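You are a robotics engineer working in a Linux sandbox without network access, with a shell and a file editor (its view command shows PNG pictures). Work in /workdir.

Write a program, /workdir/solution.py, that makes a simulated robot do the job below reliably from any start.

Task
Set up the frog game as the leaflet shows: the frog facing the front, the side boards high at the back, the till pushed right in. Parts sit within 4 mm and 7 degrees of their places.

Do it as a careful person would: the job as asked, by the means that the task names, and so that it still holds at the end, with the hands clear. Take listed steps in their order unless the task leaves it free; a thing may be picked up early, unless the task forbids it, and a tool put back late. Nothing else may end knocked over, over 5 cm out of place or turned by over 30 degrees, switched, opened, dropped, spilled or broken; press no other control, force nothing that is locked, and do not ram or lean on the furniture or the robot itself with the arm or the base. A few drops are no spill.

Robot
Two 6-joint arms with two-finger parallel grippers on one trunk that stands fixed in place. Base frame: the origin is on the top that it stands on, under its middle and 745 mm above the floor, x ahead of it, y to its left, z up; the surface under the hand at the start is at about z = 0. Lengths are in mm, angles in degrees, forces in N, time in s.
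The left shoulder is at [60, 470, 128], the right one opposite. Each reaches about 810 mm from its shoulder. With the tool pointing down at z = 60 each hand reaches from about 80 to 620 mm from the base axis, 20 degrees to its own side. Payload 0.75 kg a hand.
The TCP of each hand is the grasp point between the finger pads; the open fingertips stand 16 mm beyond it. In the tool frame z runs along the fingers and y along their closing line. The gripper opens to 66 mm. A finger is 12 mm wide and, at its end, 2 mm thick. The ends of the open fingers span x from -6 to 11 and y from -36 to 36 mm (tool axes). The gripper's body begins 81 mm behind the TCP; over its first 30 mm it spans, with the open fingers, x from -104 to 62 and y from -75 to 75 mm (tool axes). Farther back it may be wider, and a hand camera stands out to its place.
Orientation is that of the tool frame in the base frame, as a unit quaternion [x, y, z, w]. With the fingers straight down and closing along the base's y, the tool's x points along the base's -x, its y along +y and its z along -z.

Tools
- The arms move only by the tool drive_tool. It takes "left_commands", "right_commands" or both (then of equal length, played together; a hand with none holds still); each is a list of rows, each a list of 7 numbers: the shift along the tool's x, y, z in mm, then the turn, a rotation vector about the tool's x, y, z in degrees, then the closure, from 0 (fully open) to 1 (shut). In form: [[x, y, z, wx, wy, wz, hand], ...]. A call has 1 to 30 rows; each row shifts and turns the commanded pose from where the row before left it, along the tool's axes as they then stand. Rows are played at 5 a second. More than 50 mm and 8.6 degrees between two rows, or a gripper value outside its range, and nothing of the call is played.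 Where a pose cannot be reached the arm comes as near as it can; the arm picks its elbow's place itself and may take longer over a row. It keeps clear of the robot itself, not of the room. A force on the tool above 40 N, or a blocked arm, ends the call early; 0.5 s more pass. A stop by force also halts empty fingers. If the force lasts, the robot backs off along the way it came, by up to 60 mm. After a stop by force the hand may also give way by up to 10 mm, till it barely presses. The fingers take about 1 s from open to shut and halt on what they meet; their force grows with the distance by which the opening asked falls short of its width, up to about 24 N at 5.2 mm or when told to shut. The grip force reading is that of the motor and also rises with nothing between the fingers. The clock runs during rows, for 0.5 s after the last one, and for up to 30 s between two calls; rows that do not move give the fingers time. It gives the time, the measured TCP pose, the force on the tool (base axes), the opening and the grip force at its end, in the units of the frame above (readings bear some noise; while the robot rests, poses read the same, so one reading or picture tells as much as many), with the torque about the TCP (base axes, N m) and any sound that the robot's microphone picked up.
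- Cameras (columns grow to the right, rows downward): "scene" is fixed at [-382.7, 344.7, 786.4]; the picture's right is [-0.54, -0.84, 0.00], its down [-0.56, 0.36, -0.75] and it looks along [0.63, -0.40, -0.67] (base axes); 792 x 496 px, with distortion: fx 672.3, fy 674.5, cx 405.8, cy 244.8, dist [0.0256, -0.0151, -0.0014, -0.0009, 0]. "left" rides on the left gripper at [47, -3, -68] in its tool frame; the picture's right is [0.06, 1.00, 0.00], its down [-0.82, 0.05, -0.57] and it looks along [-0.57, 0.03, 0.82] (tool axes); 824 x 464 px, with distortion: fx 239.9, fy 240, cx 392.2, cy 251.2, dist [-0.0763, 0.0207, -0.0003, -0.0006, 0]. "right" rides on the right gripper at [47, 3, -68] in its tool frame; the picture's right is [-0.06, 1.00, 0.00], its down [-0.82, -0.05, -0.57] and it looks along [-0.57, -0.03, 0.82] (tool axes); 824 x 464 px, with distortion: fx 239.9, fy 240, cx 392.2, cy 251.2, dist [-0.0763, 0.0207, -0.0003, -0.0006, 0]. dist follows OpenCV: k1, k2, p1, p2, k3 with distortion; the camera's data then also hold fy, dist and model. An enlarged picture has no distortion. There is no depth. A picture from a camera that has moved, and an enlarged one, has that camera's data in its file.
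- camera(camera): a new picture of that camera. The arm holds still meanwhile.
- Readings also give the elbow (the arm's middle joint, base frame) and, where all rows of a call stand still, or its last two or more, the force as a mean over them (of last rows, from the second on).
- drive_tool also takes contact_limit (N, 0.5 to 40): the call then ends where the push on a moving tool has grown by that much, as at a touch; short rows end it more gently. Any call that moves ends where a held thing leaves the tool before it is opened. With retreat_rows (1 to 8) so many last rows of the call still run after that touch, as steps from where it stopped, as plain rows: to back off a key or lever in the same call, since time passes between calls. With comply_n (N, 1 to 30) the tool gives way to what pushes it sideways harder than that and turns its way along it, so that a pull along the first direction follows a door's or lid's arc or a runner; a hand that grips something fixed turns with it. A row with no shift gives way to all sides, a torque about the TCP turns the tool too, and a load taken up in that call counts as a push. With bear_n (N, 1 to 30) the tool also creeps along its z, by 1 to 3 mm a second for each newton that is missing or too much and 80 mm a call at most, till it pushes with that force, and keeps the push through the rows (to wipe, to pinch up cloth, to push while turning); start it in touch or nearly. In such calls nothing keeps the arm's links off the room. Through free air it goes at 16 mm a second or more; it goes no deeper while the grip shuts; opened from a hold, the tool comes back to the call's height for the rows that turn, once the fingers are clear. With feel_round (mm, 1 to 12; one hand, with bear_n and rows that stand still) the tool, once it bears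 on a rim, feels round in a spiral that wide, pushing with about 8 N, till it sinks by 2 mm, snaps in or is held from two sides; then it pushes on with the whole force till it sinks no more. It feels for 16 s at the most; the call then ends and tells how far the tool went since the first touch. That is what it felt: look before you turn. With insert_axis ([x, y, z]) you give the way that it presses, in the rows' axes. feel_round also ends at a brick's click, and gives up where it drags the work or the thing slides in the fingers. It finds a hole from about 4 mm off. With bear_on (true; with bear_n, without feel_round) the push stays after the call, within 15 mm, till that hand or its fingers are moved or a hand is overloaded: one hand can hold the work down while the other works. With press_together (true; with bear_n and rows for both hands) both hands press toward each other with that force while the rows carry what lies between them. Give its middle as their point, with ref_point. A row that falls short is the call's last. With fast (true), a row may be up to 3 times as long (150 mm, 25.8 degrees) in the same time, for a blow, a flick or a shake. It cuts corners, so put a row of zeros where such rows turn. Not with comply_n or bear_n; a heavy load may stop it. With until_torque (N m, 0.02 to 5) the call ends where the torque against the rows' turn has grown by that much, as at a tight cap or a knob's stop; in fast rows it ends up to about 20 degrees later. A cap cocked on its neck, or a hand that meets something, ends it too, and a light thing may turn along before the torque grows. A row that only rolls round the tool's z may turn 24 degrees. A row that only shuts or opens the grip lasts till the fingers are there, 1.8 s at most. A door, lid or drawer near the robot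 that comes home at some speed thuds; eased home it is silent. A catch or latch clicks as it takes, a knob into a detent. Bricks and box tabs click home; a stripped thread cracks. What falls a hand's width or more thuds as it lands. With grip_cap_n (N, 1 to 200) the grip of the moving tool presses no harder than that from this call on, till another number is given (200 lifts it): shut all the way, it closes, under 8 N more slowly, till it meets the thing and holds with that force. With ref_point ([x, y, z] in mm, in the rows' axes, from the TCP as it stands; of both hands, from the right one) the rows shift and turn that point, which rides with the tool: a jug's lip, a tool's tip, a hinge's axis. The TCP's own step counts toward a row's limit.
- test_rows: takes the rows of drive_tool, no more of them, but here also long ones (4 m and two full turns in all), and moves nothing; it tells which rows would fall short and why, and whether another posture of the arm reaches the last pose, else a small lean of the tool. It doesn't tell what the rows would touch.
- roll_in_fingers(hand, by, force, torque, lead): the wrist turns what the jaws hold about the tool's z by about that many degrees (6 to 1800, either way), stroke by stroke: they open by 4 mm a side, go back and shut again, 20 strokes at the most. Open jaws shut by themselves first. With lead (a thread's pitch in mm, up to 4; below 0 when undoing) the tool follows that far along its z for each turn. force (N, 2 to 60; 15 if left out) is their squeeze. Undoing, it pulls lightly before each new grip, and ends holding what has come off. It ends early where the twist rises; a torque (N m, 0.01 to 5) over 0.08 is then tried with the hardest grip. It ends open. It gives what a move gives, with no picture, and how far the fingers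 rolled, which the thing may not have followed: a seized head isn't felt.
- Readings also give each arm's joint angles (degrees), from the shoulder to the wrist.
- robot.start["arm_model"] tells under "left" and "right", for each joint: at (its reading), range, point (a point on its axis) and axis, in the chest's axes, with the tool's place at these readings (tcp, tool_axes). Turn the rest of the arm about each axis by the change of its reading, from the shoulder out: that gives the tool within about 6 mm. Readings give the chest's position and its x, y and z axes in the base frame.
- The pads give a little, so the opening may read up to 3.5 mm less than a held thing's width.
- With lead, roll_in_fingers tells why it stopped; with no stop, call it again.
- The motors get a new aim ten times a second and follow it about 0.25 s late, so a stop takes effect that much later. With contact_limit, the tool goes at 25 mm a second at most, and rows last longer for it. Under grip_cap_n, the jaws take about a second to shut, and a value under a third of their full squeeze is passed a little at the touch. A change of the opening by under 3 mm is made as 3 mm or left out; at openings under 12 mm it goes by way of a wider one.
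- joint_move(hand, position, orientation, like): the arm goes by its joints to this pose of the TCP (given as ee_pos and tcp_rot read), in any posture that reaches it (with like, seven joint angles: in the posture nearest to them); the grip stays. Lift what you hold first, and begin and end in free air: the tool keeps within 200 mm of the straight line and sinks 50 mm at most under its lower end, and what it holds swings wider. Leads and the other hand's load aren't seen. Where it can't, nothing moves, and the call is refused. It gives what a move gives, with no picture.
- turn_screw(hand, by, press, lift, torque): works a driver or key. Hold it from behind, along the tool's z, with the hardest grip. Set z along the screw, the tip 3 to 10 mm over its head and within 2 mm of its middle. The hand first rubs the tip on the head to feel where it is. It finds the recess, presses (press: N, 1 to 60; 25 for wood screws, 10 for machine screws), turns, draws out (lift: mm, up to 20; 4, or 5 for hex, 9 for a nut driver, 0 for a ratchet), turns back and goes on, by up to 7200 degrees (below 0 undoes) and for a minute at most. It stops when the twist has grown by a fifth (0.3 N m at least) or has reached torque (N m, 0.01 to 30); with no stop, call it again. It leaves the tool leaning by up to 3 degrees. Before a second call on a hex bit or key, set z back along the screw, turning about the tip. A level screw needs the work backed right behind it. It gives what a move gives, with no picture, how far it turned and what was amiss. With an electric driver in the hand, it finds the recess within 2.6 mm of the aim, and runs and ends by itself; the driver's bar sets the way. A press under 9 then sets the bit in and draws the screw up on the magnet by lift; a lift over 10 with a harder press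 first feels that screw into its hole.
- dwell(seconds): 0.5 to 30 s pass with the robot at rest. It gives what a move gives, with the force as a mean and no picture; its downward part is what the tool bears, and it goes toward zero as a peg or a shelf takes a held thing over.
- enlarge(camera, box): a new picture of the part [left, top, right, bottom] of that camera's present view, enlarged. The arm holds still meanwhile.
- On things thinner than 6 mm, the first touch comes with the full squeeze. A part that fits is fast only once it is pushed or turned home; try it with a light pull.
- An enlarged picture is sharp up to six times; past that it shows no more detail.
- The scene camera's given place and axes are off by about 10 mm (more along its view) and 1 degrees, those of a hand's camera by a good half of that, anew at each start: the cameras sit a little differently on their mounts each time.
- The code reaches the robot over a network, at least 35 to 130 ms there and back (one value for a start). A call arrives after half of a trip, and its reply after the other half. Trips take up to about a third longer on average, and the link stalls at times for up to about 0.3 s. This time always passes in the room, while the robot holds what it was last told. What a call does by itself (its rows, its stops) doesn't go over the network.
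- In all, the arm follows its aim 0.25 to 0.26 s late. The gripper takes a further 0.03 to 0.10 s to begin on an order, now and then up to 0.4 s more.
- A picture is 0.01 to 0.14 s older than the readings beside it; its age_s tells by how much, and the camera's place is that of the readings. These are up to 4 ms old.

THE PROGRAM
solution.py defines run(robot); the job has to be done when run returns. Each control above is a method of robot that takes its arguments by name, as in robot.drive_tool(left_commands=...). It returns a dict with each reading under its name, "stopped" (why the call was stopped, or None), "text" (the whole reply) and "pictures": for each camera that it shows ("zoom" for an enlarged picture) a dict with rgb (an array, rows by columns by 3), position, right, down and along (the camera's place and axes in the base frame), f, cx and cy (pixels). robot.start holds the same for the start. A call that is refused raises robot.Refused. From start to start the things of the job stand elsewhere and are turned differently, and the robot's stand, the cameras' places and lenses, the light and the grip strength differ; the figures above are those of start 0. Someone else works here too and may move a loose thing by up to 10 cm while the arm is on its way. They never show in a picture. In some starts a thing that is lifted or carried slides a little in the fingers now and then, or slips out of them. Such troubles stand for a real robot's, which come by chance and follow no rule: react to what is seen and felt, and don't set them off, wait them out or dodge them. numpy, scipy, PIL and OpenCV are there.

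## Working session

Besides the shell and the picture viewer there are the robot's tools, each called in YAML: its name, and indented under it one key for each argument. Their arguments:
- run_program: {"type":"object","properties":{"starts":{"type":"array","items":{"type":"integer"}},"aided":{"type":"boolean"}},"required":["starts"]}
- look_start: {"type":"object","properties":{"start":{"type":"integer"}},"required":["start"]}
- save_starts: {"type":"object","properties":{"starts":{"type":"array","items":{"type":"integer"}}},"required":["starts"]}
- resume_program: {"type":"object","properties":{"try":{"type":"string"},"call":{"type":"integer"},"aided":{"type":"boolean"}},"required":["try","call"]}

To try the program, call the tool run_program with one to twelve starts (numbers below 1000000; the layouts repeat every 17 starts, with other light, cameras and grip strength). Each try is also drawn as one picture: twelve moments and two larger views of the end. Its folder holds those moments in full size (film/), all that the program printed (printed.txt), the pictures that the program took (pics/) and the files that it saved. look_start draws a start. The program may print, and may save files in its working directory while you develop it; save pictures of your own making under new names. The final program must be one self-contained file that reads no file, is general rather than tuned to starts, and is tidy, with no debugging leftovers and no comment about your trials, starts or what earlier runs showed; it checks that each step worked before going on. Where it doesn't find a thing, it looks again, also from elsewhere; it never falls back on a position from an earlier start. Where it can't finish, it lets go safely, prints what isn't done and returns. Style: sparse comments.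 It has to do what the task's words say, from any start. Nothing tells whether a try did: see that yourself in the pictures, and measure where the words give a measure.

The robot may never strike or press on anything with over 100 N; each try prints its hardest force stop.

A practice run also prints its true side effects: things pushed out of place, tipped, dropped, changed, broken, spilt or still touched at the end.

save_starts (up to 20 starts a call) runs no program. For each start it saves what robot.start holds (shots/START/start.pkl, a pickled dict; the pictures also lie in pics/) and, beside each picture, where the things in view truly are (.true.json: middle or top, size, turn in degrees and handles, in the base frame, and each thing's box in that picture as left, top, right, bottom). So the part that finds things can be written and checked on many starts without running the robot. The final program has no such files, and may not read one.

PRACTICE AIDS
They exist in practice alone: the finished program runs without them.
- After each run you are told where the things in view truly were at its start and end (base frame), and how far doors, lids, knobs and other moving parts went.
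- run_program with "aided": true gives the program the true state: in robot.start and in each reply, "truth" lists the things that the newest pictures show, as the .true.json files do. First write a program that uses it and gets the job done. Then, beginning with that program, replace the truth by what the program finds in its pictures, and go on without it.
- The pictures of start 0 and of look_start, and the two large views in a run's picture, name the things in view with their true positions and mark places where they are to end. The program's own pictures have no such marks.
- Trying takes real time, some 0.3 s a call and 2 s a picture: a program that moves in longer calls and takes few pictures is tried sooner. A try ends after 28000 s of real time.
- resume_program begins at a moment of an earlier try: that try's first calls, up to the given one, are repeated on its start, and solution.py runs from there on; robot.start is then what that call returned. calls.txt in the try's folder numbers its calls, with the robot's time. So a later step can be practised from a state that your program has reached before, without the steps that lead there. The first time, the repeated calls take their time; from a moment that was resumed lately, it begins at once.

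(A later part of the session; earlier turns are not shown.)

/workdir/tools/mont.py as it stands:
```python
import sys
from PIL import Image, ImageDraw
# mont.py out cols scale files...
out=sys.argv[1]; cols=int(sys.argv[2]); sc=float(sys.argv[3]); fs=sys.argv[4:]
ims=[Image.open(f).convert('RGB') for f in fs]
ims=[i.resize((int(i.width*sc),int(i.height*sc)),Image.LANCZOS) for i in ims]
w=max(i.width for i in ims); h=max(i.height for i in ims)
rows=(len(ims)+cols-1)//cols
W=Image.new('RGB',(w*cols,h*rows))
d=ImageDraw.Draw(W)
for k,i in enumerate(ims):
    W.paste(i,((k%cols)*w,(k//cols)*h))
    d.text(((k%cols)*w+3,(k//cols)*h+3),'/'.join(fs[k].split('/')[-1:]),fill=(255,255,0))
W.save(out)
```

View /tmp/m.png

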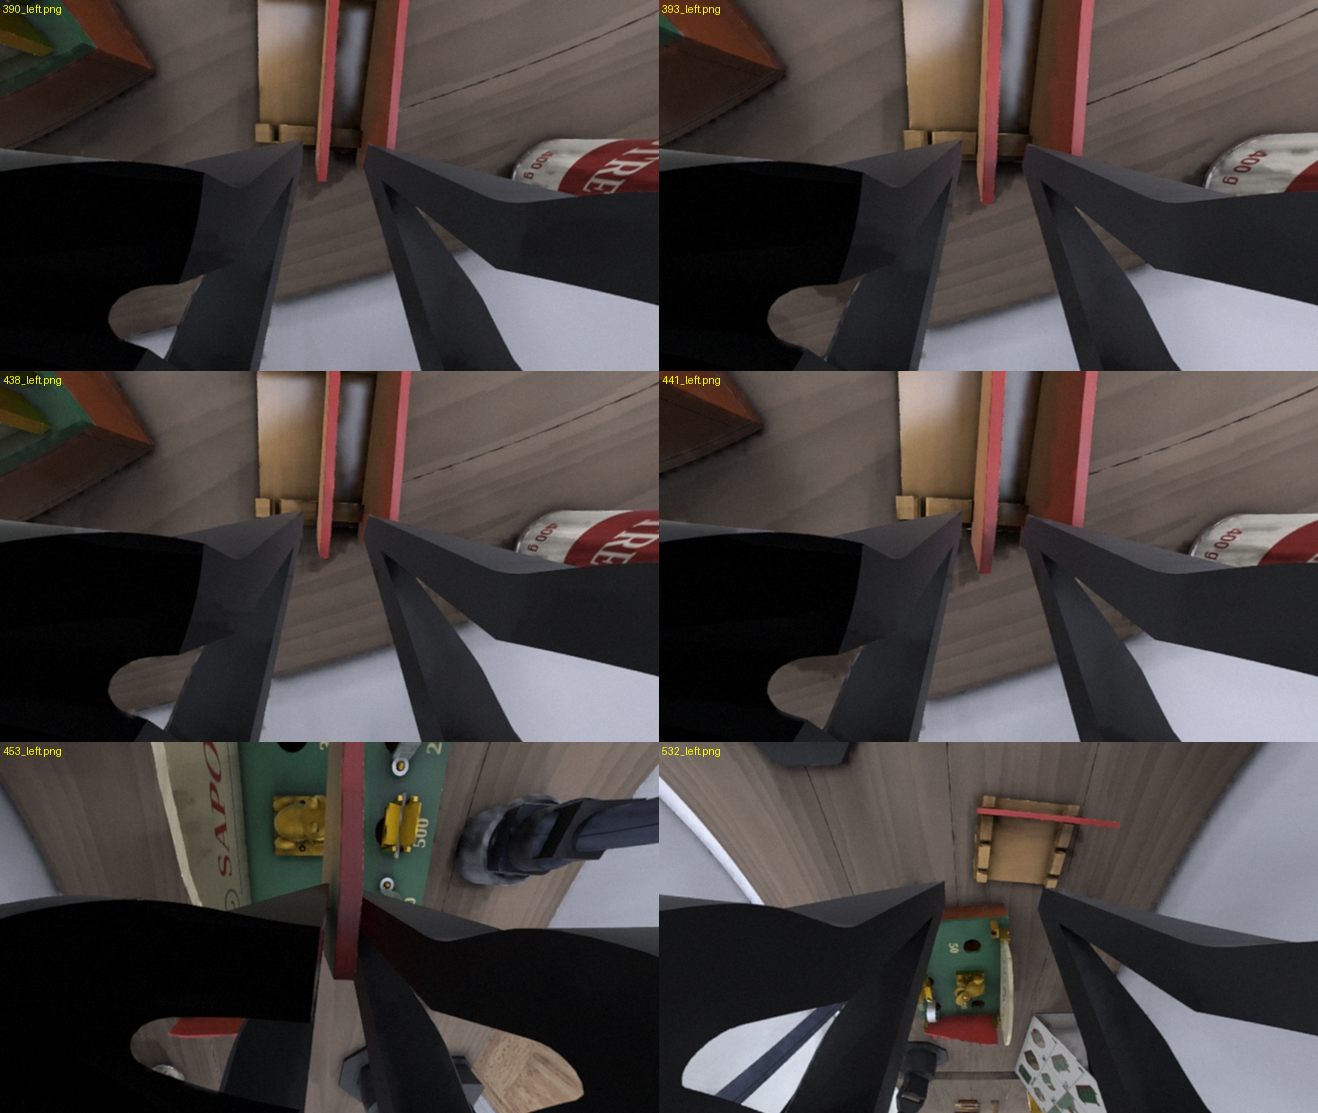

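```bash
cd /workdir && R=runs/035_start813/pics; grep -n "=====\|meeting\|grasp off\|plan\|route\|refit" runs/036_start813/log.txt | sed -n '/right side/,/left side board/p' | cut -c1-220 | head -30; grep -n -A8 "^meeting" runs/036_start813/log.txt | cut -c1-200; sed -n 1,246p src/e_arm.py
```

```text
219:===== right side board
220:plan right side board 128.46 left [67.69  0.   63.17] [ 0. 15.  0.] 6
221:  route right 25 [array([ 230., -340.,  240.])]
222:  route left 25 [array([430., 144., 233.]), array([457., 274., 137.])]
223:refit right side board 0.65 [-1.92  1.35 -0.01  0.02  0.   -0.2 ]
224:   [ 346 refit ] t 573.7
226:refit right side board 0.57 [ 0.18 -0.57 -0.01  0.02  0.    0.01]
227:   [ 349 refit ] t 577.4
228:grasp off [-1.51 -0.39  0.23 -0.14  0.01 -0.05] width 5.0
229:meeting [250.   0. 160.] 90.0 0.0
231:  route right 25 [array([ 159., -101.,  290.])]
232:  route left 25 [array([318., 220., 276.]), array([250.,  66., 224.])]
239:plan right side board 13.42 right [ 7.21  0.   54.61] [  0. -40.   0.] 6
240:  route right 25 [array([250.,   7., 273.])]
243:grasp off [-0.86  0.25 -0.17  0.27 -0.29  0.19] width 5.0
244:  route left 25 [array([230., 340., 240.])]
245:===== right side board
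246:  route right 25 [array([ 203., -119.,  209.]), array([ 252., -124.,  191.])]
248:  route left 25 [array([252.,  10., 224.])]
280:===== left side board
229:meeting [250.   0. 160.] 90.0 0.0
230-  watch right -82.51 [ 158.61 -101.34  289.48]
231-  route right 25 [array([ 159., -101.,  290.])]
232-  route left 25 [array([318., 220., 276.]), array([250.,  66., 224.])]
233-sight [(0.81, 111), (0.74, 371), (0.46, 28)] cab [1.14 0.31 0.64 0.11] slip [-1.16  0.03  1.64  0.03  0.27  0.05]
234-   [ 359 sight ] t 600.0
235-   [ 361 sight ] t 600.0
236-sight [(0.79, 116), (0.75, 377), (0.46, 26)] cab [-0.02 -0.14 -0.27  0.09] slip [ 0.01  0.03 -0.04  0.04  0.03  0.04]
237-   [ 364 sight ] t 604.4
# ---------------------------------------------------------------- the arms

JOINTS = [0, 1, 3, 4, 5, 6]
OPEN, WRIST = 66.0, (0, 0, -200)


class Trouble(Exception):
    """A step has not worked."""


class Arm:
    """One arm. Its poses are the true ones: the read joint angles plus calibrated offsets."""

    def __init__(self, robot, hand):
        start, model = robot.start, robot.start["arm_model"][hand]
        self.robot, self.hand, self.side = robot, hand, 1 if hand == "left" else -1
        chest = from_axes(start["chest position"], start["chest axes"])
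        self.links, last = [], np.eye(4)
        for j in JOINTS:
            axis = Rotation.align_vectors([model["axis"][j]], [[0, 0, 1]])[0].as_matrix()
            joint = chest @ pose(model["point"][j], axis)
            self.links.append(inv(last) @ joint @ flat(0, 0, -model["at"][j]))
            last = joint
        self.links = np.array(self.links + [inv(last) @ chest @ from_axes(model["tcp"], model["tool_axes"])])
        self.shoulder, self.outward = apply(chest, model["point"][1]), turn(x=180 * (self.links[4, 2, 3] < 0))
        self.home, self.limits = np.array(model["at"])[JOINTS], np.array(model["range"])[JOINTS]
        self.misreadings = [Frame(np.eye(4), [1e-3] * 5 + [2.5]) for _ in JOINTS]
        self.offsets, self.bias, self.lead = np.zeros(6), np.zeros(6), np.zeros(6)
        self.opening, self.berth = OPEN, down(230, 340 * self.side, 240)
        self.held, self.grasp, self.hold = None, None, None
        self.trail, self.gains = [], []
        self.read(start)
        self.aim, self.command = self.q, self.T
        self.mount = Frame(inv(self.T) @ camera_pose(start["pictures"][hand]), (5, 0.6))

    def frames(self, q):
        turns = np.tile(np.eye(4), (7, 1, 1))
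        c, s = np.cos(np.radians(q)), np.sin(np.radians(q))
        turns[:6, 0, 0], turns[:6, 0, 1], turns[:6, 1, 0], turns[:6, 1, 1] = c, -s, s, c
        F = self.links @ turns
        for k in range(1, 7):
            F[k] = F[k - 1] @ F[k]
        return F

    def fk(self, q):
        return self.frames(q)[-1]

    def ik(self, T):
        """Sets joint after joint: three bring the wrist to its place and three turn the tool."""
        q, wrist = self.home.copy(), apply(T, WRIST) - self.shoulder
        for joint in (0, 2, 1, 3, 4, 5) * 2:
            F = self.frames(q)
            have, want = apply(F[6], WRIST) - self.shoulder, wrist
            if joint == 2:
                upper, fore = norm(F[2, :3, 3] - self.shoulder), norm(F[2, :3, 3] - self.shoulder - have)
                bend = lambda v: np.arccos(np.clip((v @ v - upper ** 2 - fore ** 2) / (2 * upper * fore), -1, 1))
                q[2] += np.degrees(bend(want) - bend(have))
                continue
            if joint == 3:
                have, want = F[4, :3, 2], np.cross(F[4, :3, 3] - F[3, :3, 3], T[:3, 2])
            elif joint > 3:
                have, want = (G[:3, 2 if joint == 4 else 0] for G in (F[6], T))
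            (a, b, _), (c, d, _) = have @ F[joint, :3, :3], want @ F[joint, :3, :3]
            q[joint] = wrap(q[joint] + np.degrees(np.arctan2(a * d - b * c, a * c + b * d)))
        return q

    def stretch(self, T):
        return norm(apply(T, WRIST) - self.shoulder)

    def spans(self, T):
        """Whether the arm is neither stretched nor cramped with the tool at T."""
        return self.stretch(T) < 598 and norm((apply(T, [WRIST, (0, 0, 0)]) - self.shoulder)[:, :2]).min() > 120

    def solve(self, T):
        """The joint angles for a pose, or None where the arm doesn't reach it with ease."""
        if self.spans(T):
            q, (low, high) = self.ik(T), self.limits.T + self.offsets
            if q[4] > 15 and ((q > low + 4) & (q < high - 4)).all():
                return q

    def strain(self, poses):
        """A cost that grows as any of the poses comes near the arm's limits; inf beyond them."""
        angles = [self.solve(T) for T in poses]
        if any(q is None for q in angles):
            return np.inf
        roll = max(abs(q[5]) for q in angles)
        return 0.01 * roll + max(roll - 160, 0) + 0.7 * max(max(map(self.stretch, poses)) - 572, 0)

    def bearing(self, p):
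        d = p[:2] - self.shoulder[:2]
        return np.degrees(np.arctan2(d[1], d[0]))

    def gaze(self, target, distance, yaw, lean=0.0):
        """The pose that has the target in the clear part of the picture. At yaw 0 it looks out along the arm."""
        bearing = self.bearing(target)
        T = down(0, 0, 0, bearing + self.side * yaw, lean)
        T = shift(*(target - apply(T, np.array([47, 0, -68]) + distance * np.array([-0.24, 0, 0.97])))) @ T
        for _ in range(12):
            if self.spans(T):
                break
            T = shift(*apply(flat(0, 0, bearing), (-15, 0, 0))) @ T
        return T

    def read(self, reply):
        value = lambda name: reply[f"{self.hand}_{name}"]
        tool = pose(value("ee_pos"), Rotation.from_quat(value("tcp_rot")).as_matrix())
        self.q = self.ik(tool) + self.offsets
        self.T, self.width = self.fk(self.q), value("width")
        self.force = np.array(value("contact_force"))  # DEV

    def adopt_calibration(self):
        change = np.array([to_vec(f.T)[5] for f in self.misreadings]) - self.offsets
        self.offsets, self.aim, self.q = self.offsets + change, self.aim + change, self.q + change
        self.T = self.fk(self.q)

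    def chain(self):
        """The frames that lead to the tool, with each joint's offset free."""
        frames = []
        for link, angle, misreading in zip(self.links, self.q - self.offsets, self.misreadings):
            frames += [Frame(link @ flat(0, 0, angle)), misreading]
        return frames + [Frame(self.links[-1])]

    def order(self, q):
        """The pose to command for these joint angles, allowing for the joints' sag and friction."""
        F = self.frames(q)
        load = np.array([0.7, 0.95, 0.45]) @ np.cross(F[1, :3, 2], F[[2, 4, 6], :3, 3] - F[1, :3, 3])[:, 2]
        sag = np.array([0, -0.00142 * load, 0.4, 0, 0, 0])
        friction = np.array([0.13, 0.2 + 0.0007 * abs(load), 0.38, 0.11, 0.16, 0.19])
        return self.fk(q - self.offsets - sag + self.bias + self.lead * friction)

    def anchor(self):
        """Rows are steps from the commanded pose, so that pose has to be set outright first."""
        self.aim, self.lead, self.bias = self.q, np.zeros(6), np.zeros(6)
        self.command = self.order(self.aim)
        try:
            self.read(self.robot.joint_move(hand=self.hand, position=self.command[:3, 3].tolist(),
                                            orientation=Rotation.from_matrix(self.command[:3, :3]).as_quat().tolist()))
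        except self.robot.Refused:
            self.command = self.fk(self.q - self.offsets)

    def play(self, path):
        """Runs through joint angles, a row each."""
        rows = []
        for q in path:
            self.lead, self.aim = np.clip(self.lead + 10 * (q - self.aim), -1, 1), q
            step = inv(self.command) @ self.order(q)
            size = to_vec(step)
            for left in range(int(max(norm(size[:3]) / 45, norm(size[3:]) / 8)) + 1, 0, -1):
                row = to_vec(step) / left
                step, self.command = inv(to_pose(row)) @ step, self.command @ to_pose(row)
                rows.append(row.tolist() + [float(1 - self.opening / OPEN)])
        for k in range(0, len(rows), 30):
            reply = self.robot.drive_tool(**{self.hand + "_commands": rows[k:k + 30]})
            self.read(reply)
            if reply["stopped"] or "out of reach" in reply["text"]:
                self.anchor()
                raise Trouble(f"the {self.hand} arm was stopped: {reply['stopped'] or 'out of reach'}")
        if self.held and not self.holds():
            raise Trouble(f"the {self.held.name} has slipped out of the fingers")

    def admits(self, path):
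        """Whether the robot, which keeps clear of itself, would let the arm run through these joint angles."""
        stride = len(path) // 30 + 1
        poses = [self.command] + [self.order(q) for q in path[(len(path) - 1) % stride::stride]]
        rows = [to_vec(inv(a) @ b).tolist() + [float(1 - self.opening / OPEN)] for a, b in zip(poses, poses[1:])]
        return "every row is in reach" in self.robot.test_rows(**{self.hand + "_commands": rows})["text"]

    def holds(self):
        return max(self.grasp.width - 6, 0.8) < self.width < self.grasp.width + 3

    def reach(self, goal):
        q = self.solve(goal)
        if q is None:
            raise Trouble(f"the {self.hand} arm does not reach")
        return q

    def line(self, goal, step, start=None):
        """Joint angles along a straight line of the TCP, starting and ending gently."""
        a, b = self.aim if start is None else start, self.reach(goal)
        p, d = self.fk(a)[:3, 3], goal[:3, 3] - self.fk(a)[:3, 3]
        n = int(1.5 * max(norm(d), 5 * np.abs(b - a).max()) / step) + 1
        shares = 0.5 - 0.5 * np.cos(np.pi * np.arange(1, n + 1) / n)
        return [self.ik(pose(p + s * d, self.fk(a + s * (b - a))[:3, :3])) for s in shares] + [b]

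    def sweep(self, a, b, step):
        """Joint angles straight from a to b, starting and ending gently."""
        n = int(1.5 * max(norm(self.fk(a)[:3, 3] - self.fk(b)[:3, 3]), 5 * np.abs(b - a).max()) / step) + 1
        return [a + s * (b - a) for s in 0.5 - 0.5 * np.cos(np.pi * np.arange(1, n + 1) / n)]

    def go(self, goal, step=35):
        self.play(self.line(goal, step))

    def approach(self, goal, points=((0, 0, 0),), tolerance=1.7):
        """Comes down to the goal, again and again, learning the joints' sag, till points of the tool are in place."""
        # Every joint moves on the way down, so friction always holds it back by the same amount.
        high = self.reach(shift(z=20) @ goal) + [0.6, 0, 0, 0.6, 0, 0.6]
        for attempt in range(4):
            if attempt:
                self.bias = self.bias + 0.7 * (self.aim - self.q)
            self.play(self.line(self.fk(high), 20) + self.line(goal, 6, high))
            miss = apply(self.T, points) - apply(goal, points)
            log("  approach", miss.ravel())
            if norm(miss[:, :2]).max() < tolerance and np.abs(miss[:, 2]).max() < 2:
                break

    def grip(self, opening):
        self.opening = opening
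        self.play([self.aim] * 7)

    def rise(self, height):
        """Draws the tool back upwards, as far as it reaches."""
        for share in (1, 0.7, 0.4):
            goal = above(self.fk(self.aim), share * height)
            if self.solve(goal) is not None:
                return self.go(goal, 15)

    def hand_points(self, opening):
        return np.vstack([HAND] + [(FINGER + (0, opening / 2, 0)) * (1, s, 1) for s in (-1, 1)])

    def body(self):
        """Points on the hand, and on what it holds, in the tool's frame."""
        points = self.hand_points(max(self.width, self.opening))
        return np.vstack([points, apply(self.hold, self.held.model.skin)]) if self.held else points

    def points(self, q, body):
        """The body's points and the forearm's, in the base frame."""
        F = self.frames(q)
        return np.vstack([apply(F[6], body), apply(F[3] @ self.outward, SLEEVE)])

    def things(self, q=None):
        """The hand, the forearm and the load as models with their poses."""
        F = self.frames(self.q if q is None else q)
        things = [(BODY, F[6]), (finger_model(round(self.width)), F[6]), (FOREARM, F[3] @ self.outward)]
        return things + ([(self.held.model, F[6] @ self.hold)] if self.held else [])

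    def look(self):
        self.read(self.robot.dwell(seconds=0.5))
        picture = self.robot.camera(camera=self.hand)["pictures"][self.hand]
        view = View(picture, [Frame(self.T, (0.7, 0.15)), Frame(self.mount.T)])
        view.add(finger_model(self.width), view.chain[:1], fitted=False)
        if len(self.gains) < 10:
            self.gains.append(view.gains())
        view.rgb *= np.median(self.gains, 0)
        return view
```

```bash
cd /workdir && R=runs/035_start813/pics; S=runs/036_start813/pics; ls $S | grep -E "^3(5|6)[0-9].*png" | tr '\n' ' '; python tools/mont.py /tmp/m.png 2 0.8 $R/453_left.png $R/455_right.png $S/$(ls $S | grep -E "^(38|39|40)[0-9]_left.png" | sed -n 3p) $R/521_left.png runs/035_start813/film/07_565s.png runs/035_start813/film/08_746s.png; ls $S | grep png | sed -n '72,92p' | tr '\n' ' '
```

```text
351_left.png 353_right.png 356_left.png 358_right.png 364_left.png 366_right.png 304_right.png 306_left.png 309_right.png 312_left.png 316_right.png 318_left.png 326_left.png 329_left.png 339_left.png 341_right.png 346_left.png 348_right.png 351_left.png 353_right.png 356_left.png 358_right.png 364_left.png 366_right.png 370_left.png 372_right.png 375_left.png 
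```

View /tmp/m.png

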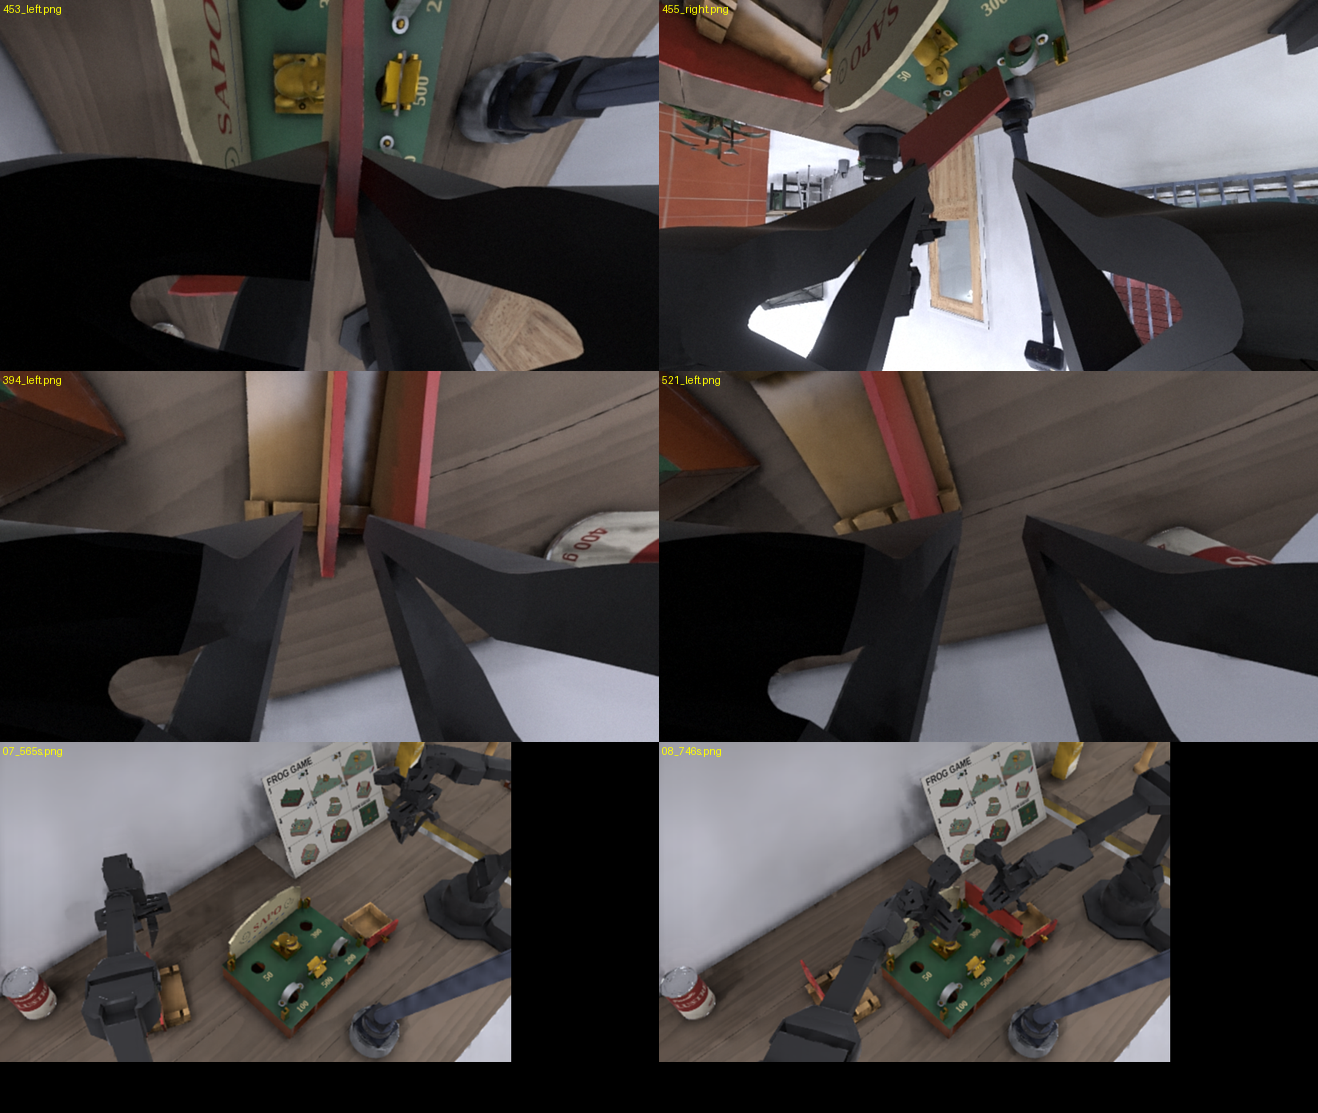

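```bash
cd /workdir && sed -n 45,299p src/d_vision.py; cat dev/off.py; cat dev/seefind.py | head -40
```

```text
            blend = lambda P: np.random.default_rng(0).dirichlet(np.full(len(P), 0.7), 300) @ P
            uv = self.project(apply(self.relative(chain), np.vstack([blend(s.points) for s in solids])))
            seen = self.pixels(uv[None, self.inside(uv)])[0] + 0.5
            seen = seen[seen.sum(1) > min(20, 0.5 * seen.sum(1).max())]
            return np.median(seen[seen.sum(1) < 2 * np.percentile(seen.sum(1), 30)], 0)

        ends, roots = grey(model.solids[::3]), grey(model.solids[1::3] + model.solids[2::3])
        gains = 30 * roots[1] / roots / max(ends[1], roots[1])
        uv = np.mgrid[0:self.size[0]:5, 0:self.size[1] // 2:5].reshape(2, -1).T
        x, y, _ = self.at_height(uv, 0).T
        r, b, light = tints(gains * self.pixels(uv[None])[0])
        likely = (x > -60) & (x < 600) & (np.abs(y) < 620) & (light > 4)
        seen, table = np.c_[r, b][likely], np.array(TABLE_TINT)
        for width in (0.09, 0.08, 0.07, 0.06, 0.05, 0.04, 0.03, 0.03):
            weight = np.exp(-0.5 * (norm(seen - table) / width) ** 2)
            table = (weight @ seen + 5 * table) / (weight.sum() + 5)
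        if weight.sum() > 0.04 * len(light) and norm(table - TABLE_TINT) < 0.22:
            dim = TABLE_LIGHT - weight @ light[likely] / weight.sum()
            gains *= np.exp(1.08 * np.insert(TABLE_TINT - table, 1, 0) + dim)
        return gains

    def relative(self, chain):
        return inv(chained(self.chain)) @ chained(chain)

    def project(self, P):
        xy = P[:, :2] / np.maximum(P[:, 2:], 1.0)
        x, y = xy.T
        k1, k2, p1, p2, k3 = self.dist
        r2 = x * x + y * y
        q = np.minimum(r2, 6.0)
        xy = xy * (1 + q * (k1 + q * (k2 + q * k3)))[:, None]
        xy += np.c_[2 * p1 * x * y + p2 * (q + 2 * x * x), p1 * (q + 2 * y * y) + 2 * p2 * x * y]
        return xy * self.f + self.c

    def rays(self, uv):
        uv = np.asarray(uv, float).reshape(-1, 2)
        P = np.c_[(uv - self.c) / self.f, np.ones(len(uv))]
        for _ in range(8 if self.dist.any() else 0):
            P[:, :2] += (uv - self.project(P)) / self.f
        return P

    def at_height(self, uv, z):
        """Where the rays through these pixels pass the height z."""
        C = chained(self.chain)
        d = self.rays(uv) @ C[:3, :3].T
        return C[:3, 3] + d * ((z - C[2, 3]) / np.minimum(d[:, 2], -0.05))[:, None]

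    def silhouettes(self, model, T):
        """The outline in the picture and the colour of each solid, the lowest first."""
        camera, out = inv(chained(self.chain)), []
        for solid in sorted(model.solids, key=lambda s: (s.points @ T[2, :3]).max()):
            P = apply(camera @ T, solid.points)
            if P[:, 2].max() > 10:
                uv = np.clip(self.project(P), -2000, 3000).astype(np.float32)
                out.append((cv2.convexHull(uv)[:, 0], solid.colour))
        return out

    def clear(self):
        """1 where a thing on the table or on the cabinet's top would show, 0 where known things are."""
        mask = np.ones(self.rgb.shape[:2], np.float32)
        for model, chain, _ in sorted(self.things, key=lambda t: t[0] is not CABINET):
            for outline, colour in self.silhouettes(model, chained(chain)):
                paint(mask, outline, int(colour == GREEN))
        return cv2.erode(mask, np.ones((3, 3)))

    def inside(self, uv, margin=3):
        return ((uv > margin) & (uv < self.size - 1 - margin)).all(1)

    def cast(self, rays):
        """Depth, colour and index of the nearest modelled thing along each ray."""
        depth = np.full(len(rays), np.inf)
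        colour, index = np.full(len(rays), -1), np.full(len(rays), -1)
        for k, (model, chain, _) in enumerate(self.things):
            T = inv(self.relative(chain))
            t, c = model.cast(T[:3, 3], rays @ T[:3, :3].T)
            near = t < depth
            depth[near], colour[near], index[near] = t[near], c[near], k
        return depth, colour, index

    def outline(self, model, chain, most=400):
        """The model's visible edge points: place, outward normal in the picture, colour, crease."""
        T = self.relative(chain)
        E = model.edges
        sight = inv(T)[:3, 3] - E[:, :3]
        a, b = (E[:, 6:9] * sight).sum(1) > 0, (E[:, 9:12] * sight).sum(1) > 0
        crease = a & b & (E[:, 12] > 0)
        P = apply(T, E[:, :3])
        uv = self.project(P)
        k = np.flatnonzero(((a != b) | crease) & (P[:, 2] > 15) & self.inside(uv))
        cell = 2.0
        while True:
            k = k[np.unique((uv[k] // cell) @ [1, 4096], return_index=True)[1]]
            if len(k) <= 1.5 * most:
                break
            cell *= 1.5
        E, P, uv, crease, colour = E[k], P[k], uv[k], crease[k], model.colours[k]
        along = self.project(P + 0.1 * E[:, 3:6] @ T[:3, :3].T) - uv
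        normal = unit(along[:, ::-1] * [1, -1])
        out = self.project(P + 0.1 * (E[:, 6:9] + E[:, 9:12]) @ T[:3, :3].T) - uv
        normal *= np.where((out * normal).sum(1) < 0, -1, 1)[:, None]
        keep = norm(along) > 0.03 * self.f[0] / P[:, 2]
        keep &= self.cast(P / P[:, 2:])[0] > P[:, 2] - 0.5
        depth, beyond, _ = self.cast(self.rays(uv + 1.5 * normal))
        rim = model.rims[k]
        keep &= crease | rim | ((depth > P[:, 2] - 0.5) & (beyond != colour))
        return E[keep, :3], normal[keep], colour[keep], crease[keep]

    def match(self, model, chain, reach, most=400):
        """Looks along each edge point's normal for the edge in the picture."""
        P, normal, colour, crease = self.outline(model, chain, most)
        if len(P) == 0:
            return P, normal, np.zeros((0, 2)), np.zeros(0)
        uv = self.project(apply(self.relative(chain), P))
        offsets = np.arange(-np.ceil(reach) - 4, np.ceil(reach) + 5)
        at = uv[:, None] + offsets[:, None] * normal[:, None]
        strip = sum(self.pixels(at + s * normal[:, None, ::-1] * [1, -1]) for s in (-1, 0, 1)) / 3
        inner, outer = strip[:, 1:-5], strip[:, 5:-1]
        slope = norm(strip[:, 4:-2] - strip[:, 2:-4])
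        contrast = slope / (np.maximum(norm(inner), norm(outer)) + 20)
        own, other = likeness(inner, colour), likeness(outer, colour)
        agrees = np.where(crease[:, None], np.minimum(own, other), own * (1 - 0.8 * other))
        offsets = offsets[3:-3]
        quality = np.minimum(contrast / 0.1, 1) * agrees
        peak = (slope[:, 1:-1] >= slope[:, :-2]) & (slope[:, 1:-1] > slope[:, 2:])
        score = quality[:, 1:-1] * peak * np.exp(-0.7 * (offsets[1:-1] / reach) ** 2)
        i, j = np.arange(len(P)), score.argmax(1) + 1
        lo, mid, hi = slope[i, j - 1], slope[i, j], slope[i, j + 1]
        found = offsets[j] + np.clip(0.5 * (hi - lo) / np.maximum(2 * mid - lo - hi, 1e-6), -0.5, 0.5)
        weight = quality[i, j] * (score[i, j - 1] > 0.08)
        return P, normal, uv + found[:, None] * normal, weight


def fit(views, reaches=(12, 6, 3, 2), most=400):
    """Moves all free frames till the models' edges lie on those in the pictures.

    Returns, by model, the share of its visible edge points that were met, and their number.
    """
    frames = []
    for v in views:
        for f in v.chain + [f for _, chain, fitted in v.things if fitted for f in chain]:
            if f.sigma is not None and f not in frames:
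                frames.append(f)
    slot = {f: slice(6 * k, 6 * k + 6) for k, f in enumerate(frames)}
    for reach in reaches:
        matches = [(v, model, chain, *v.match(model, chain, reach, most))
                   for v in views for model, chain, fitted in v.things if fitted]
        for width in (0.6 * reach, 0.4 * reach, 0.25 * reach, 0.25 * reach):
            H, g = np.zeros((6 * len(frames),) * 2), np.zeros(6 * len(frames))
            met = {}
            for v, model, chain, P, normal, target, weight in matches:
                Q = apply(v.relative(chain), P)
                uv = v.project(Q)
                miss = ((target - uv) * normal).sum(1)
                met.setdefault(model, []).extend((np.abs(miss) < 1.2) & (weight > 0.15))
                grad = np.stack([((v.project(Q + d) - uv) * normal).sum(1) for d in np.eye(3) * 0.01], 1) * 100
                J = np.zeros((len(P), len(g)))
                for sign, links in ((1, chain), (-1, v.chain)):
                    for k, f in enumerate(links):
                        if f in slot:
                            T = inv(v.relative(links[:k + 1]))
                            d = grad @ T[:3, :3].T
                            J[:, slot[f]] += sign * np.c_[d, np.radians(np.cross(apply(T, Q), d))]
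                w = weight / (1 + (miss / (width + 0.3)) ** 2) ** 2 / (1 + 0.5 * width) ** 2
                H += J.T @ (J * w[:, None])
                g += J.T @ (miss * w)
            for f in frames:
                H[slot[f], slot[f]] += np.diag(f.sigma ** -2)
                g[slot[f]] += to_vec(inv(f.T) @ f.prior) / f.sigma ** 2
            step = np.linalg.solve(H, g) if frames else g
            for f in frames:
                f.T = f.T @ to_pose(step[slot[f]])
    return {model: (np.mean(m) if m else 0.0, len(m)) for model, m in met.items()}


def paint(canvas, outline, value):
    cv2.fillConvexPoly(canvas, np.round(outline * 16).astype(np.int32), value, shift=4)


class Finder:
    """Looks in one picture for the poses at which a model's silhouette covers its colours."""

    def __init__(self, view, model):
        self.view, self.model = view, model
        clear = view.clear()
        maps = {c: likeness(view.rgb, c).astype(np.float32) * clear for c in set(model.solid_colours)}
        size = view.f[0] / (chained(view.chain)[2, 3] - 30) * norm(np.ptp(model.bounds, axis=0))
        main = maps[model.solid_colours[0]]
        heat = cv2.GaussianBlur(main, (0, 0), size / 8) - 1.2 * cv2.blur(main, (int(1.3 * size),) * 2)
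        peaks = np.argwhere((heat == cv2.dilate(heat, np.ones((int(size / 3) + 1,) * 2))) & (heat > 0.03))
        self.peaks = [p[::-1] for p in sorted(peaks, key=lambda p: -heat[tuple(p)])]
        self.shrink = min(1.0, 60 / size)
        shrunk = lambda m: cv2.resize(m, None, fx=self.shrink, fy=self.shrink, interpolation=cv2.INTER_AREA)
        self.maps, self.clear = {c: shrunk(m) for c, m in maps.items()}, shrunk(clear)
        self.play = int(size * self.shrink / 4) + 2

    def slide(self, T, play):
        """The best cover (1 at most) within so many pixels of the pose T, and the pose that has it."""
        view, middle = self.view, apply(T, self.model.middle)
        pieces = [((outline + 0.5) * self.shrink - 0.5, c) for outline, c in view.silhouettes(self.model, T)]
        corners = np.vstack([outline for outline, _ in pieces] or [[(0, 0), (999, 999)]])
        corner, span = np.floor(corners.min(0)) - 4, np.ceil(np.ptp(corners, axis=0)).astype(int) + 9
        if span.max() > 400:
            return 0, T
        masks = {c: np.zeros(span[::-1], np.float32) for c in self.maps}
        for outline, c in pieces:
            paint(masks[c], outline - corner, 1)
        whole = np.max(list(masks.values()), 0)
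        ring = cv2.dilate(whole, np.ones((7, 7))) - whole
        crop = lambda m: cv2.warpAffine(m, np.c_[np.eye(2), play - corner], tuple(span + 2 * play))
        overlap = lambda m, mask: cv2.matchTemplate(crop(m), mask, cv2.TM_CCORR)
        score = sum(overlap(m, 2 * masks[c] - ring) for c, m in self.maps.items()) - overlap(self.clear, whole)
        best = np.array(np.unravel_index(score.argmax(), score.shape))[::-1] - play
        centre = view.project(apply(inv(chained(view.chain)), [middle]))
        a, b = view.at_height(np.r_[centre, centre + best / self.shrink], middle[2])
        return score.max() / whole.sum(), shift(*(b - a)) @ T

    def guesses(self, rests, yaws, allowed=lambda T: True, seeds=6):
        """Covers and poses round the most likely spots, the best first."""
        found = []
        for peak in self.peaks:
            poses = []
            for rest in rests:
                x, y, z = apply(rest, self.model.middle)
                place = self.view.at_height(peak, z)[0]
                poses += filter(allowed, [flat(*place[:2], yaw) @ shift(-x, -y) @ rest for yaw in yaws])
            tries = sorted([self.slide(T, self.play) for T in poses], key=lambda t: -t[0])
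            found += [self.slide(T, self.play) for _, T in tries[:8 + len(tries) // 20]]
            seeds -= bool(poses)
            if not seeds:
                break
        return sorted(found, key=lambda t: -t[0])


def find_leaflet(view):
    """The leaflet's pose, from the white margin along its foot and its near side; None if it isn't seen."""
    clear = view.clear()
    paper = (2 * likeness(view.rgb, STEEL) - 1) * clear
    face = lambda y, s: np.stack(np.broadcast_arrays(0.39 * s, y, 0.92 * s), 1)
    along, up = np.linspace(-400, -10, 40), np.linspace(10, 150, 20)
    inner = np.vstack([face(along, 5), face(-5, up)])
    outer = np.vstack([face(along, 0) - (8, 0, 0), face(10, up)])
    places = np.mgrid[250:620:5, -420:-60:6, 0:1].reshape(3, -1).T
    camera, best = inv(chained(view.chain)), (12, None)
    for yaw in range(-21, 22, 3):
        def seen(P):
            uv = view.project(apply(camera, (places[:, None] + apply(flat(0, 0, yaw), P)).reshape(-1, 3)))
            return cv2.remap(paper, uv.astype(np.float32).reshape(len(places), -1, 2), None, cv2.INTER_LINEAR)

        score = np.minimum(seen(inner), -seen(outer)).sum(1)
        if score.max() > best[0]:
            best = score.max(), flat(*places[score.argmax(), :2], yaw)
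    log("leaflet", best[0])
    return best[1]


from vz import *
import fg
fg.log=fg.show=lambda *a: None
class Rob: pass
def load(run):
    d=pickle.load(open(run+'/data.pkl','rb')); d['run']=run
    for s,f in zip(d['shots'],[f for f in sorted(glob.glob(run+'/pics/*.png'),key=lambda f:int(f.split('/')[-1].split('_')[0])) if '/000_' not in f]): s['file']=f
    return d
def pic(d,s): return loadpic(s['file'])
def arms(d):
    r=Rob(); r.start=dict(d['start'],pictures={h:loadpic(f"{d['run']}/pics/000_{h}.png") for h in ('left','right')})
    return {h:Arm(r,h) for h in ('right','left')}
OLD=[False]
def rawview(d,s):
    v=View(pic(d,s),[Frame(s['T'],(0.7,0.15)),Frame(s['mount'])]); return v.add(finger_model(s['width']),v.chain[:1],False)
def view(d,s,final=False):
    v=rawview(d,s); k='gain'+s['hand']
    if k not in d: d[k]=np.median([rawview(d,x).gains() for x in [x for x in d['shots'] if x['hand']==s['hand']][:10]],0)
    v.rgb*=v.gains() if OLD[0] else d[k]; return v
RUNS=sorted(glob.glob('/workdir/runs/01[45]_*'))
NAMES={'brass frog':(FROG,0,(0,2.5,0)),'paddle wheel':(WHEEL,90,(0,0,14.5)),'little bridge':(BRIDGE,0,(0,0,0)),'token till':(TILL,0,(0,-28,0)),'arched back board':(BACK,0,(0,0,9)),'sloping side board':(SIDE,0,(0,0,9)),'frog game cabinet':(CABINET,0,(0,0,0))}
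def truths(d):
    c=[t for t in d['truth'] if 'cabinet' in t['name']][0]; o=d['C'][:2,3]-c['centre'][:2]; out=[]
    for t in d['truth']:
        if t['name'] in NAMES:
            m,dy,p=NAMES[t['name']]; out.append((t['name'],m,d['C'] if m is CABINET else flat(*(o+t['centre'][:2]),t['yaw']+dy)@shift(*p)))
    return out
"""python seefind.py start n [n...]: draws the best fits of a search of run 032"""
from evalfind import *
run=glob.glob(f'/workdir/runs/032_start{sys.argv[1]}')[0]
d,C,sv=cases(run); g=setup(d,run,sv); rows=[]
for name,S in C:
    if str(S[0]['n']) not in sys.argv[2:]: continue
    part=[p for p in g.parts if p.name==name][0]; state,o=known(d,g,S)
    V=[view(d,s) for s in S]
    for v in V: v.chain[0].sigma=np.repeat((2,.4),3).astype(float)
    for p in g.parts: p.lost=True
    for v in V:
        for m,T in g.obstacles(): v.add(m,[Frame(T)],False)
    rests=[shift(z=z)@T for z in (0,TOP+3) for T in part.tumbles]; L=[]
    F=[]; m0=fg.measure
    def meas(*a,**k):
        r=m0(*a,**k); F.append((r[0],r[1],[v.chain[0].T for v in a[0]],a[3] is ANYHOW)); return r
    fg.measure=meas
    T=spot(V,part.model,rests,part.yaws,g.plausible(part.model,np.mean([apply(s["T"],np.array([47,0,-68])+290*np.array([-.24,0,.97]))[:2] for s in S],0),180),True); fg.measure=m0
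    tr=[t for t in state[KEY[name.split()[-1]]] if t['tilt']>20][0]; c=tr['centre']+o
    print(tr['centre']+o,tr['yaw'],tr['tilt'])
    F.sort(key=lambda f:-f[0]); keep=[]
    for f in F:
        if all(part.model.mismatch(inv(k[1])@f[1])>7 for k in keep): keep.append(f)
    ims=[]
    for met,T,ch,free in [(0,None,F[0][2],0)]+keep[:3]:
        if T is not None: print(round(met,2),apply(T,part.model.middle).round(),round(tilt_of(T)),free)
        col=[]
        for v,t in zip(V,ch):
            v.chain[0].T=t; uv=v.project(apply(inv(chained(v.chain)),[c]))[0]
            im=cv2.resize(np.clip(v.rgb,0,255).astype(np.uint8),None,fx=4,fy=4,interpolation=cv2.INTER_CUBIC)
            if T is not None:
                P=v.outline(part.model,[Frame(T)],500)[0]
                for p in v.project(apply(v.relative([Frame(T)]),P)): cv2.circle(im,tuple(((p+.5)*4).astype(int)),1,(255,0,0),-1)
            col.append(cv2.getRectSubPix(im,(340,300),tuple(uv*4)))
        ims.append(np.vstack(col))
    while len(ims)<4: ims.append(0*ims[0])
    rows.append(np.hstack(ims))
cv2.imwrite('/tmp/see.png',np.vstack(rows)[...,::-1])
```

```bash
cd /workdir && R=runs/035_start813/pics; python tools/mont.py /tmp/m.png 2 0.8 $R/404_left.png $R/410_left.png $R/415_left.png $R/419_left.png $R/424_left.png $R/430_left.png
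```

```text
(no output)
```

View /tmp/m.png

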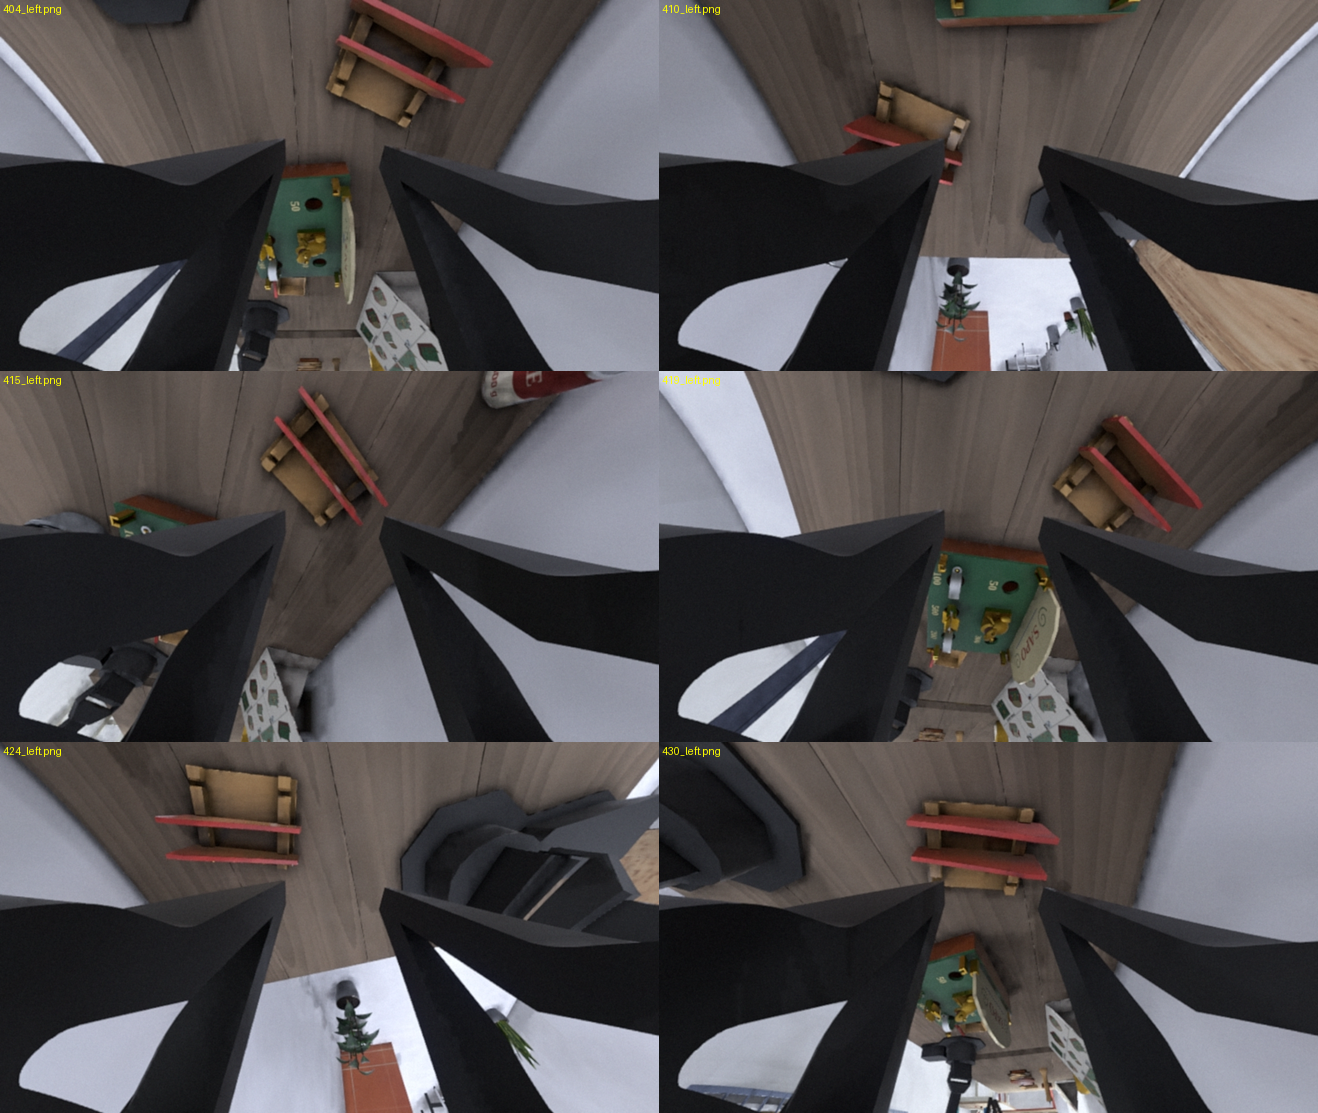

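```bash
cd /workdir && sed -n 1,48p src/f_calibrate.py; cat dev/vz.py
```

```text
# ---------------------------------------------------------------- calibration

ON_TABLE, ANYHOW = (30, 30, 0.4, 0.15, 0.15, 20), (30, 30, 15, 20, 20, 20)


def star(*steps):
    """No step at all, then one of these either way along each of three axes."""
    return np.r_[[(0, 0, 0)], np.diag(steps), -np.diag(steps)]


def best_fit(views, frame, starts, reaches, most=150, loyalty=0.0):
    """Fits from each start of one frame and keeps the best, or the first. Returns the share of edge points met."""
    frames = {f for v in views for f in v.chain + [f for _, chain, _ in v.things for f in chain]}
    before, results = {f: f.T for f in frames}, []
    for T in starts:
        for f in frames:
            f.T = before[f]
        frame.T = frame.prior = T
        met = fit(views, reaches, most).values()
        share = sum(share * n for share, n in met) / (sum(n for _, n in met) + 10)
        results.append((share + (0 if results else loyalty), share, {f: f.T for f in frames}))
    _, share, poses = max(results, key=lambda r: r[0])
    for f in frames:
        f.T = poses[f]
    frame.prior = frame.T
    return share


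def measure(views, model, T, sigma, reaches=(12, 8, 4, 3, 2), most=200):
    """Fits one model from the pose T. Returns the share of its edge points met, and its pose."""
    frame = Frame(shift(*apply(T, model.middle)), sigma)
    chain = [frame, Frame(inv(frame.T) @ T)]
    met = best_fit([view.add(model, chain) for view in views], frame, [frame.T], reaches, most)
    for view in views:
        view.things.pop()
    return met, chained(chain)


def spot(views, model, rests, yaws, allowed, askew=False):
    """The pose at which the pictures show the model, or None. If askew, it may also lean on something."""
    finders, tried, found = [Finder(view, model) for view in views], [], []
    for cover, guess in sorted([g for f in finders for g in f.guesses(rests, yaws, allowed)], key=lambda g: -g[0]):
        apart = lambda other: norm(apply(guess, model.points) - apply(other, model.points)).mean()
        if cover > 0.08 and len(tried) < 10 * len(views) and all(apart(other) > 6 for other in tried):
            tried.append(guess)
            for sigma, doubt in ((ON_TABLE, 0), (ANYHOW, 0.3))[:1 + askew]:
                met, T = measure(views, model, guess, sigma, (20, 12, 8, 4, 3, 2)[1 - askew:])
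                found.append((np.mean([f.slide(T, 1)[0] for f in finders]) + 2 * met - doubt, T, sigma))
import sys,json,pickle,glob; sys.path.insert(0,'/workdir/dev')
from fg import *
import fg
np.set_printoptions(suppress=True,precision=2,linewidth=220)
def loadpic(path):
    p=json.load(open(path[:-4]+'.json')); p['rgb']=cv2.imread(path)[...,::-1].copy(); return p
def draw(v,scale=2,crop=None,allm=True,gain=1.0,most=1500):
    im=np.clip(v.rgb*gain,0,255).astype(np.uint8)
    x0=y0=0
    if crop is not None:
        x0,y0,x1,y1=[int(a) for a in crop]; x0=max(x0,0); y0=max(y0,0); im=im[y0:y1,x0:x1]
    im=cv2.resize(im,None,fx=scale,fy=scale,interpolation=cv2.INTER_CUBIC)
    for model,chain,fitted in v.things:
        if not (fitted or allm) or len(model.edges)==0: continue
        P,n,c,cr=v.outline(model,chain,most)
        if not len(P): continue
        uv=(v.project(apply(v.relative(chain),P))-[x0,y0]+0.5)*scale-0.5
        for u,k in zip(uv,cr):
            cv2.circle(im,(int(round(u[0]*16)),int(round(u[1]*16))),10,(0,255,255) if k else ((255,0,255) if fitted else (80,160,255)),-1,cv2.LINE_AA,4)
    return im
def around(v,model,chain,m=12):
    uv=v.project(apply(v.relative(chain),model.points)); return np.r_[np.maximum(uv.min(0)-m,0),np.minimum(uv.max(0)+m,v.size)]
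def tile(ims,cols,out='/tmp/a.png',labels=None):
    w=max(i.shape[1] for i in ims); h=max(i.shape[0] for i in ims)
    W=np.zeros((h*((len(ims)+cols-1)//cols),w*cols,3),np.uint8)
    for k,i in enumerate(ims):
        W[(k//cols)*h:(k//cols)*h+i.shape[0],(k%cols)*w:(k%cols)*w+i.shape[1]]=i
        if labels: cv2.putText(W,str(labels[k]),((k%cols)*w+4,(k//cols)*h+14),0,0.45,(255,255,0),1)
    cv2.imwrite(out,W[...,::-1])
def fitcrop(v,model,chain,size=520,**kw):
    b=around(v,model,chain); s=size/max(b[2]-b[0],b[3]-b[1],1)
    return draw(v,s,b,**kw)
```

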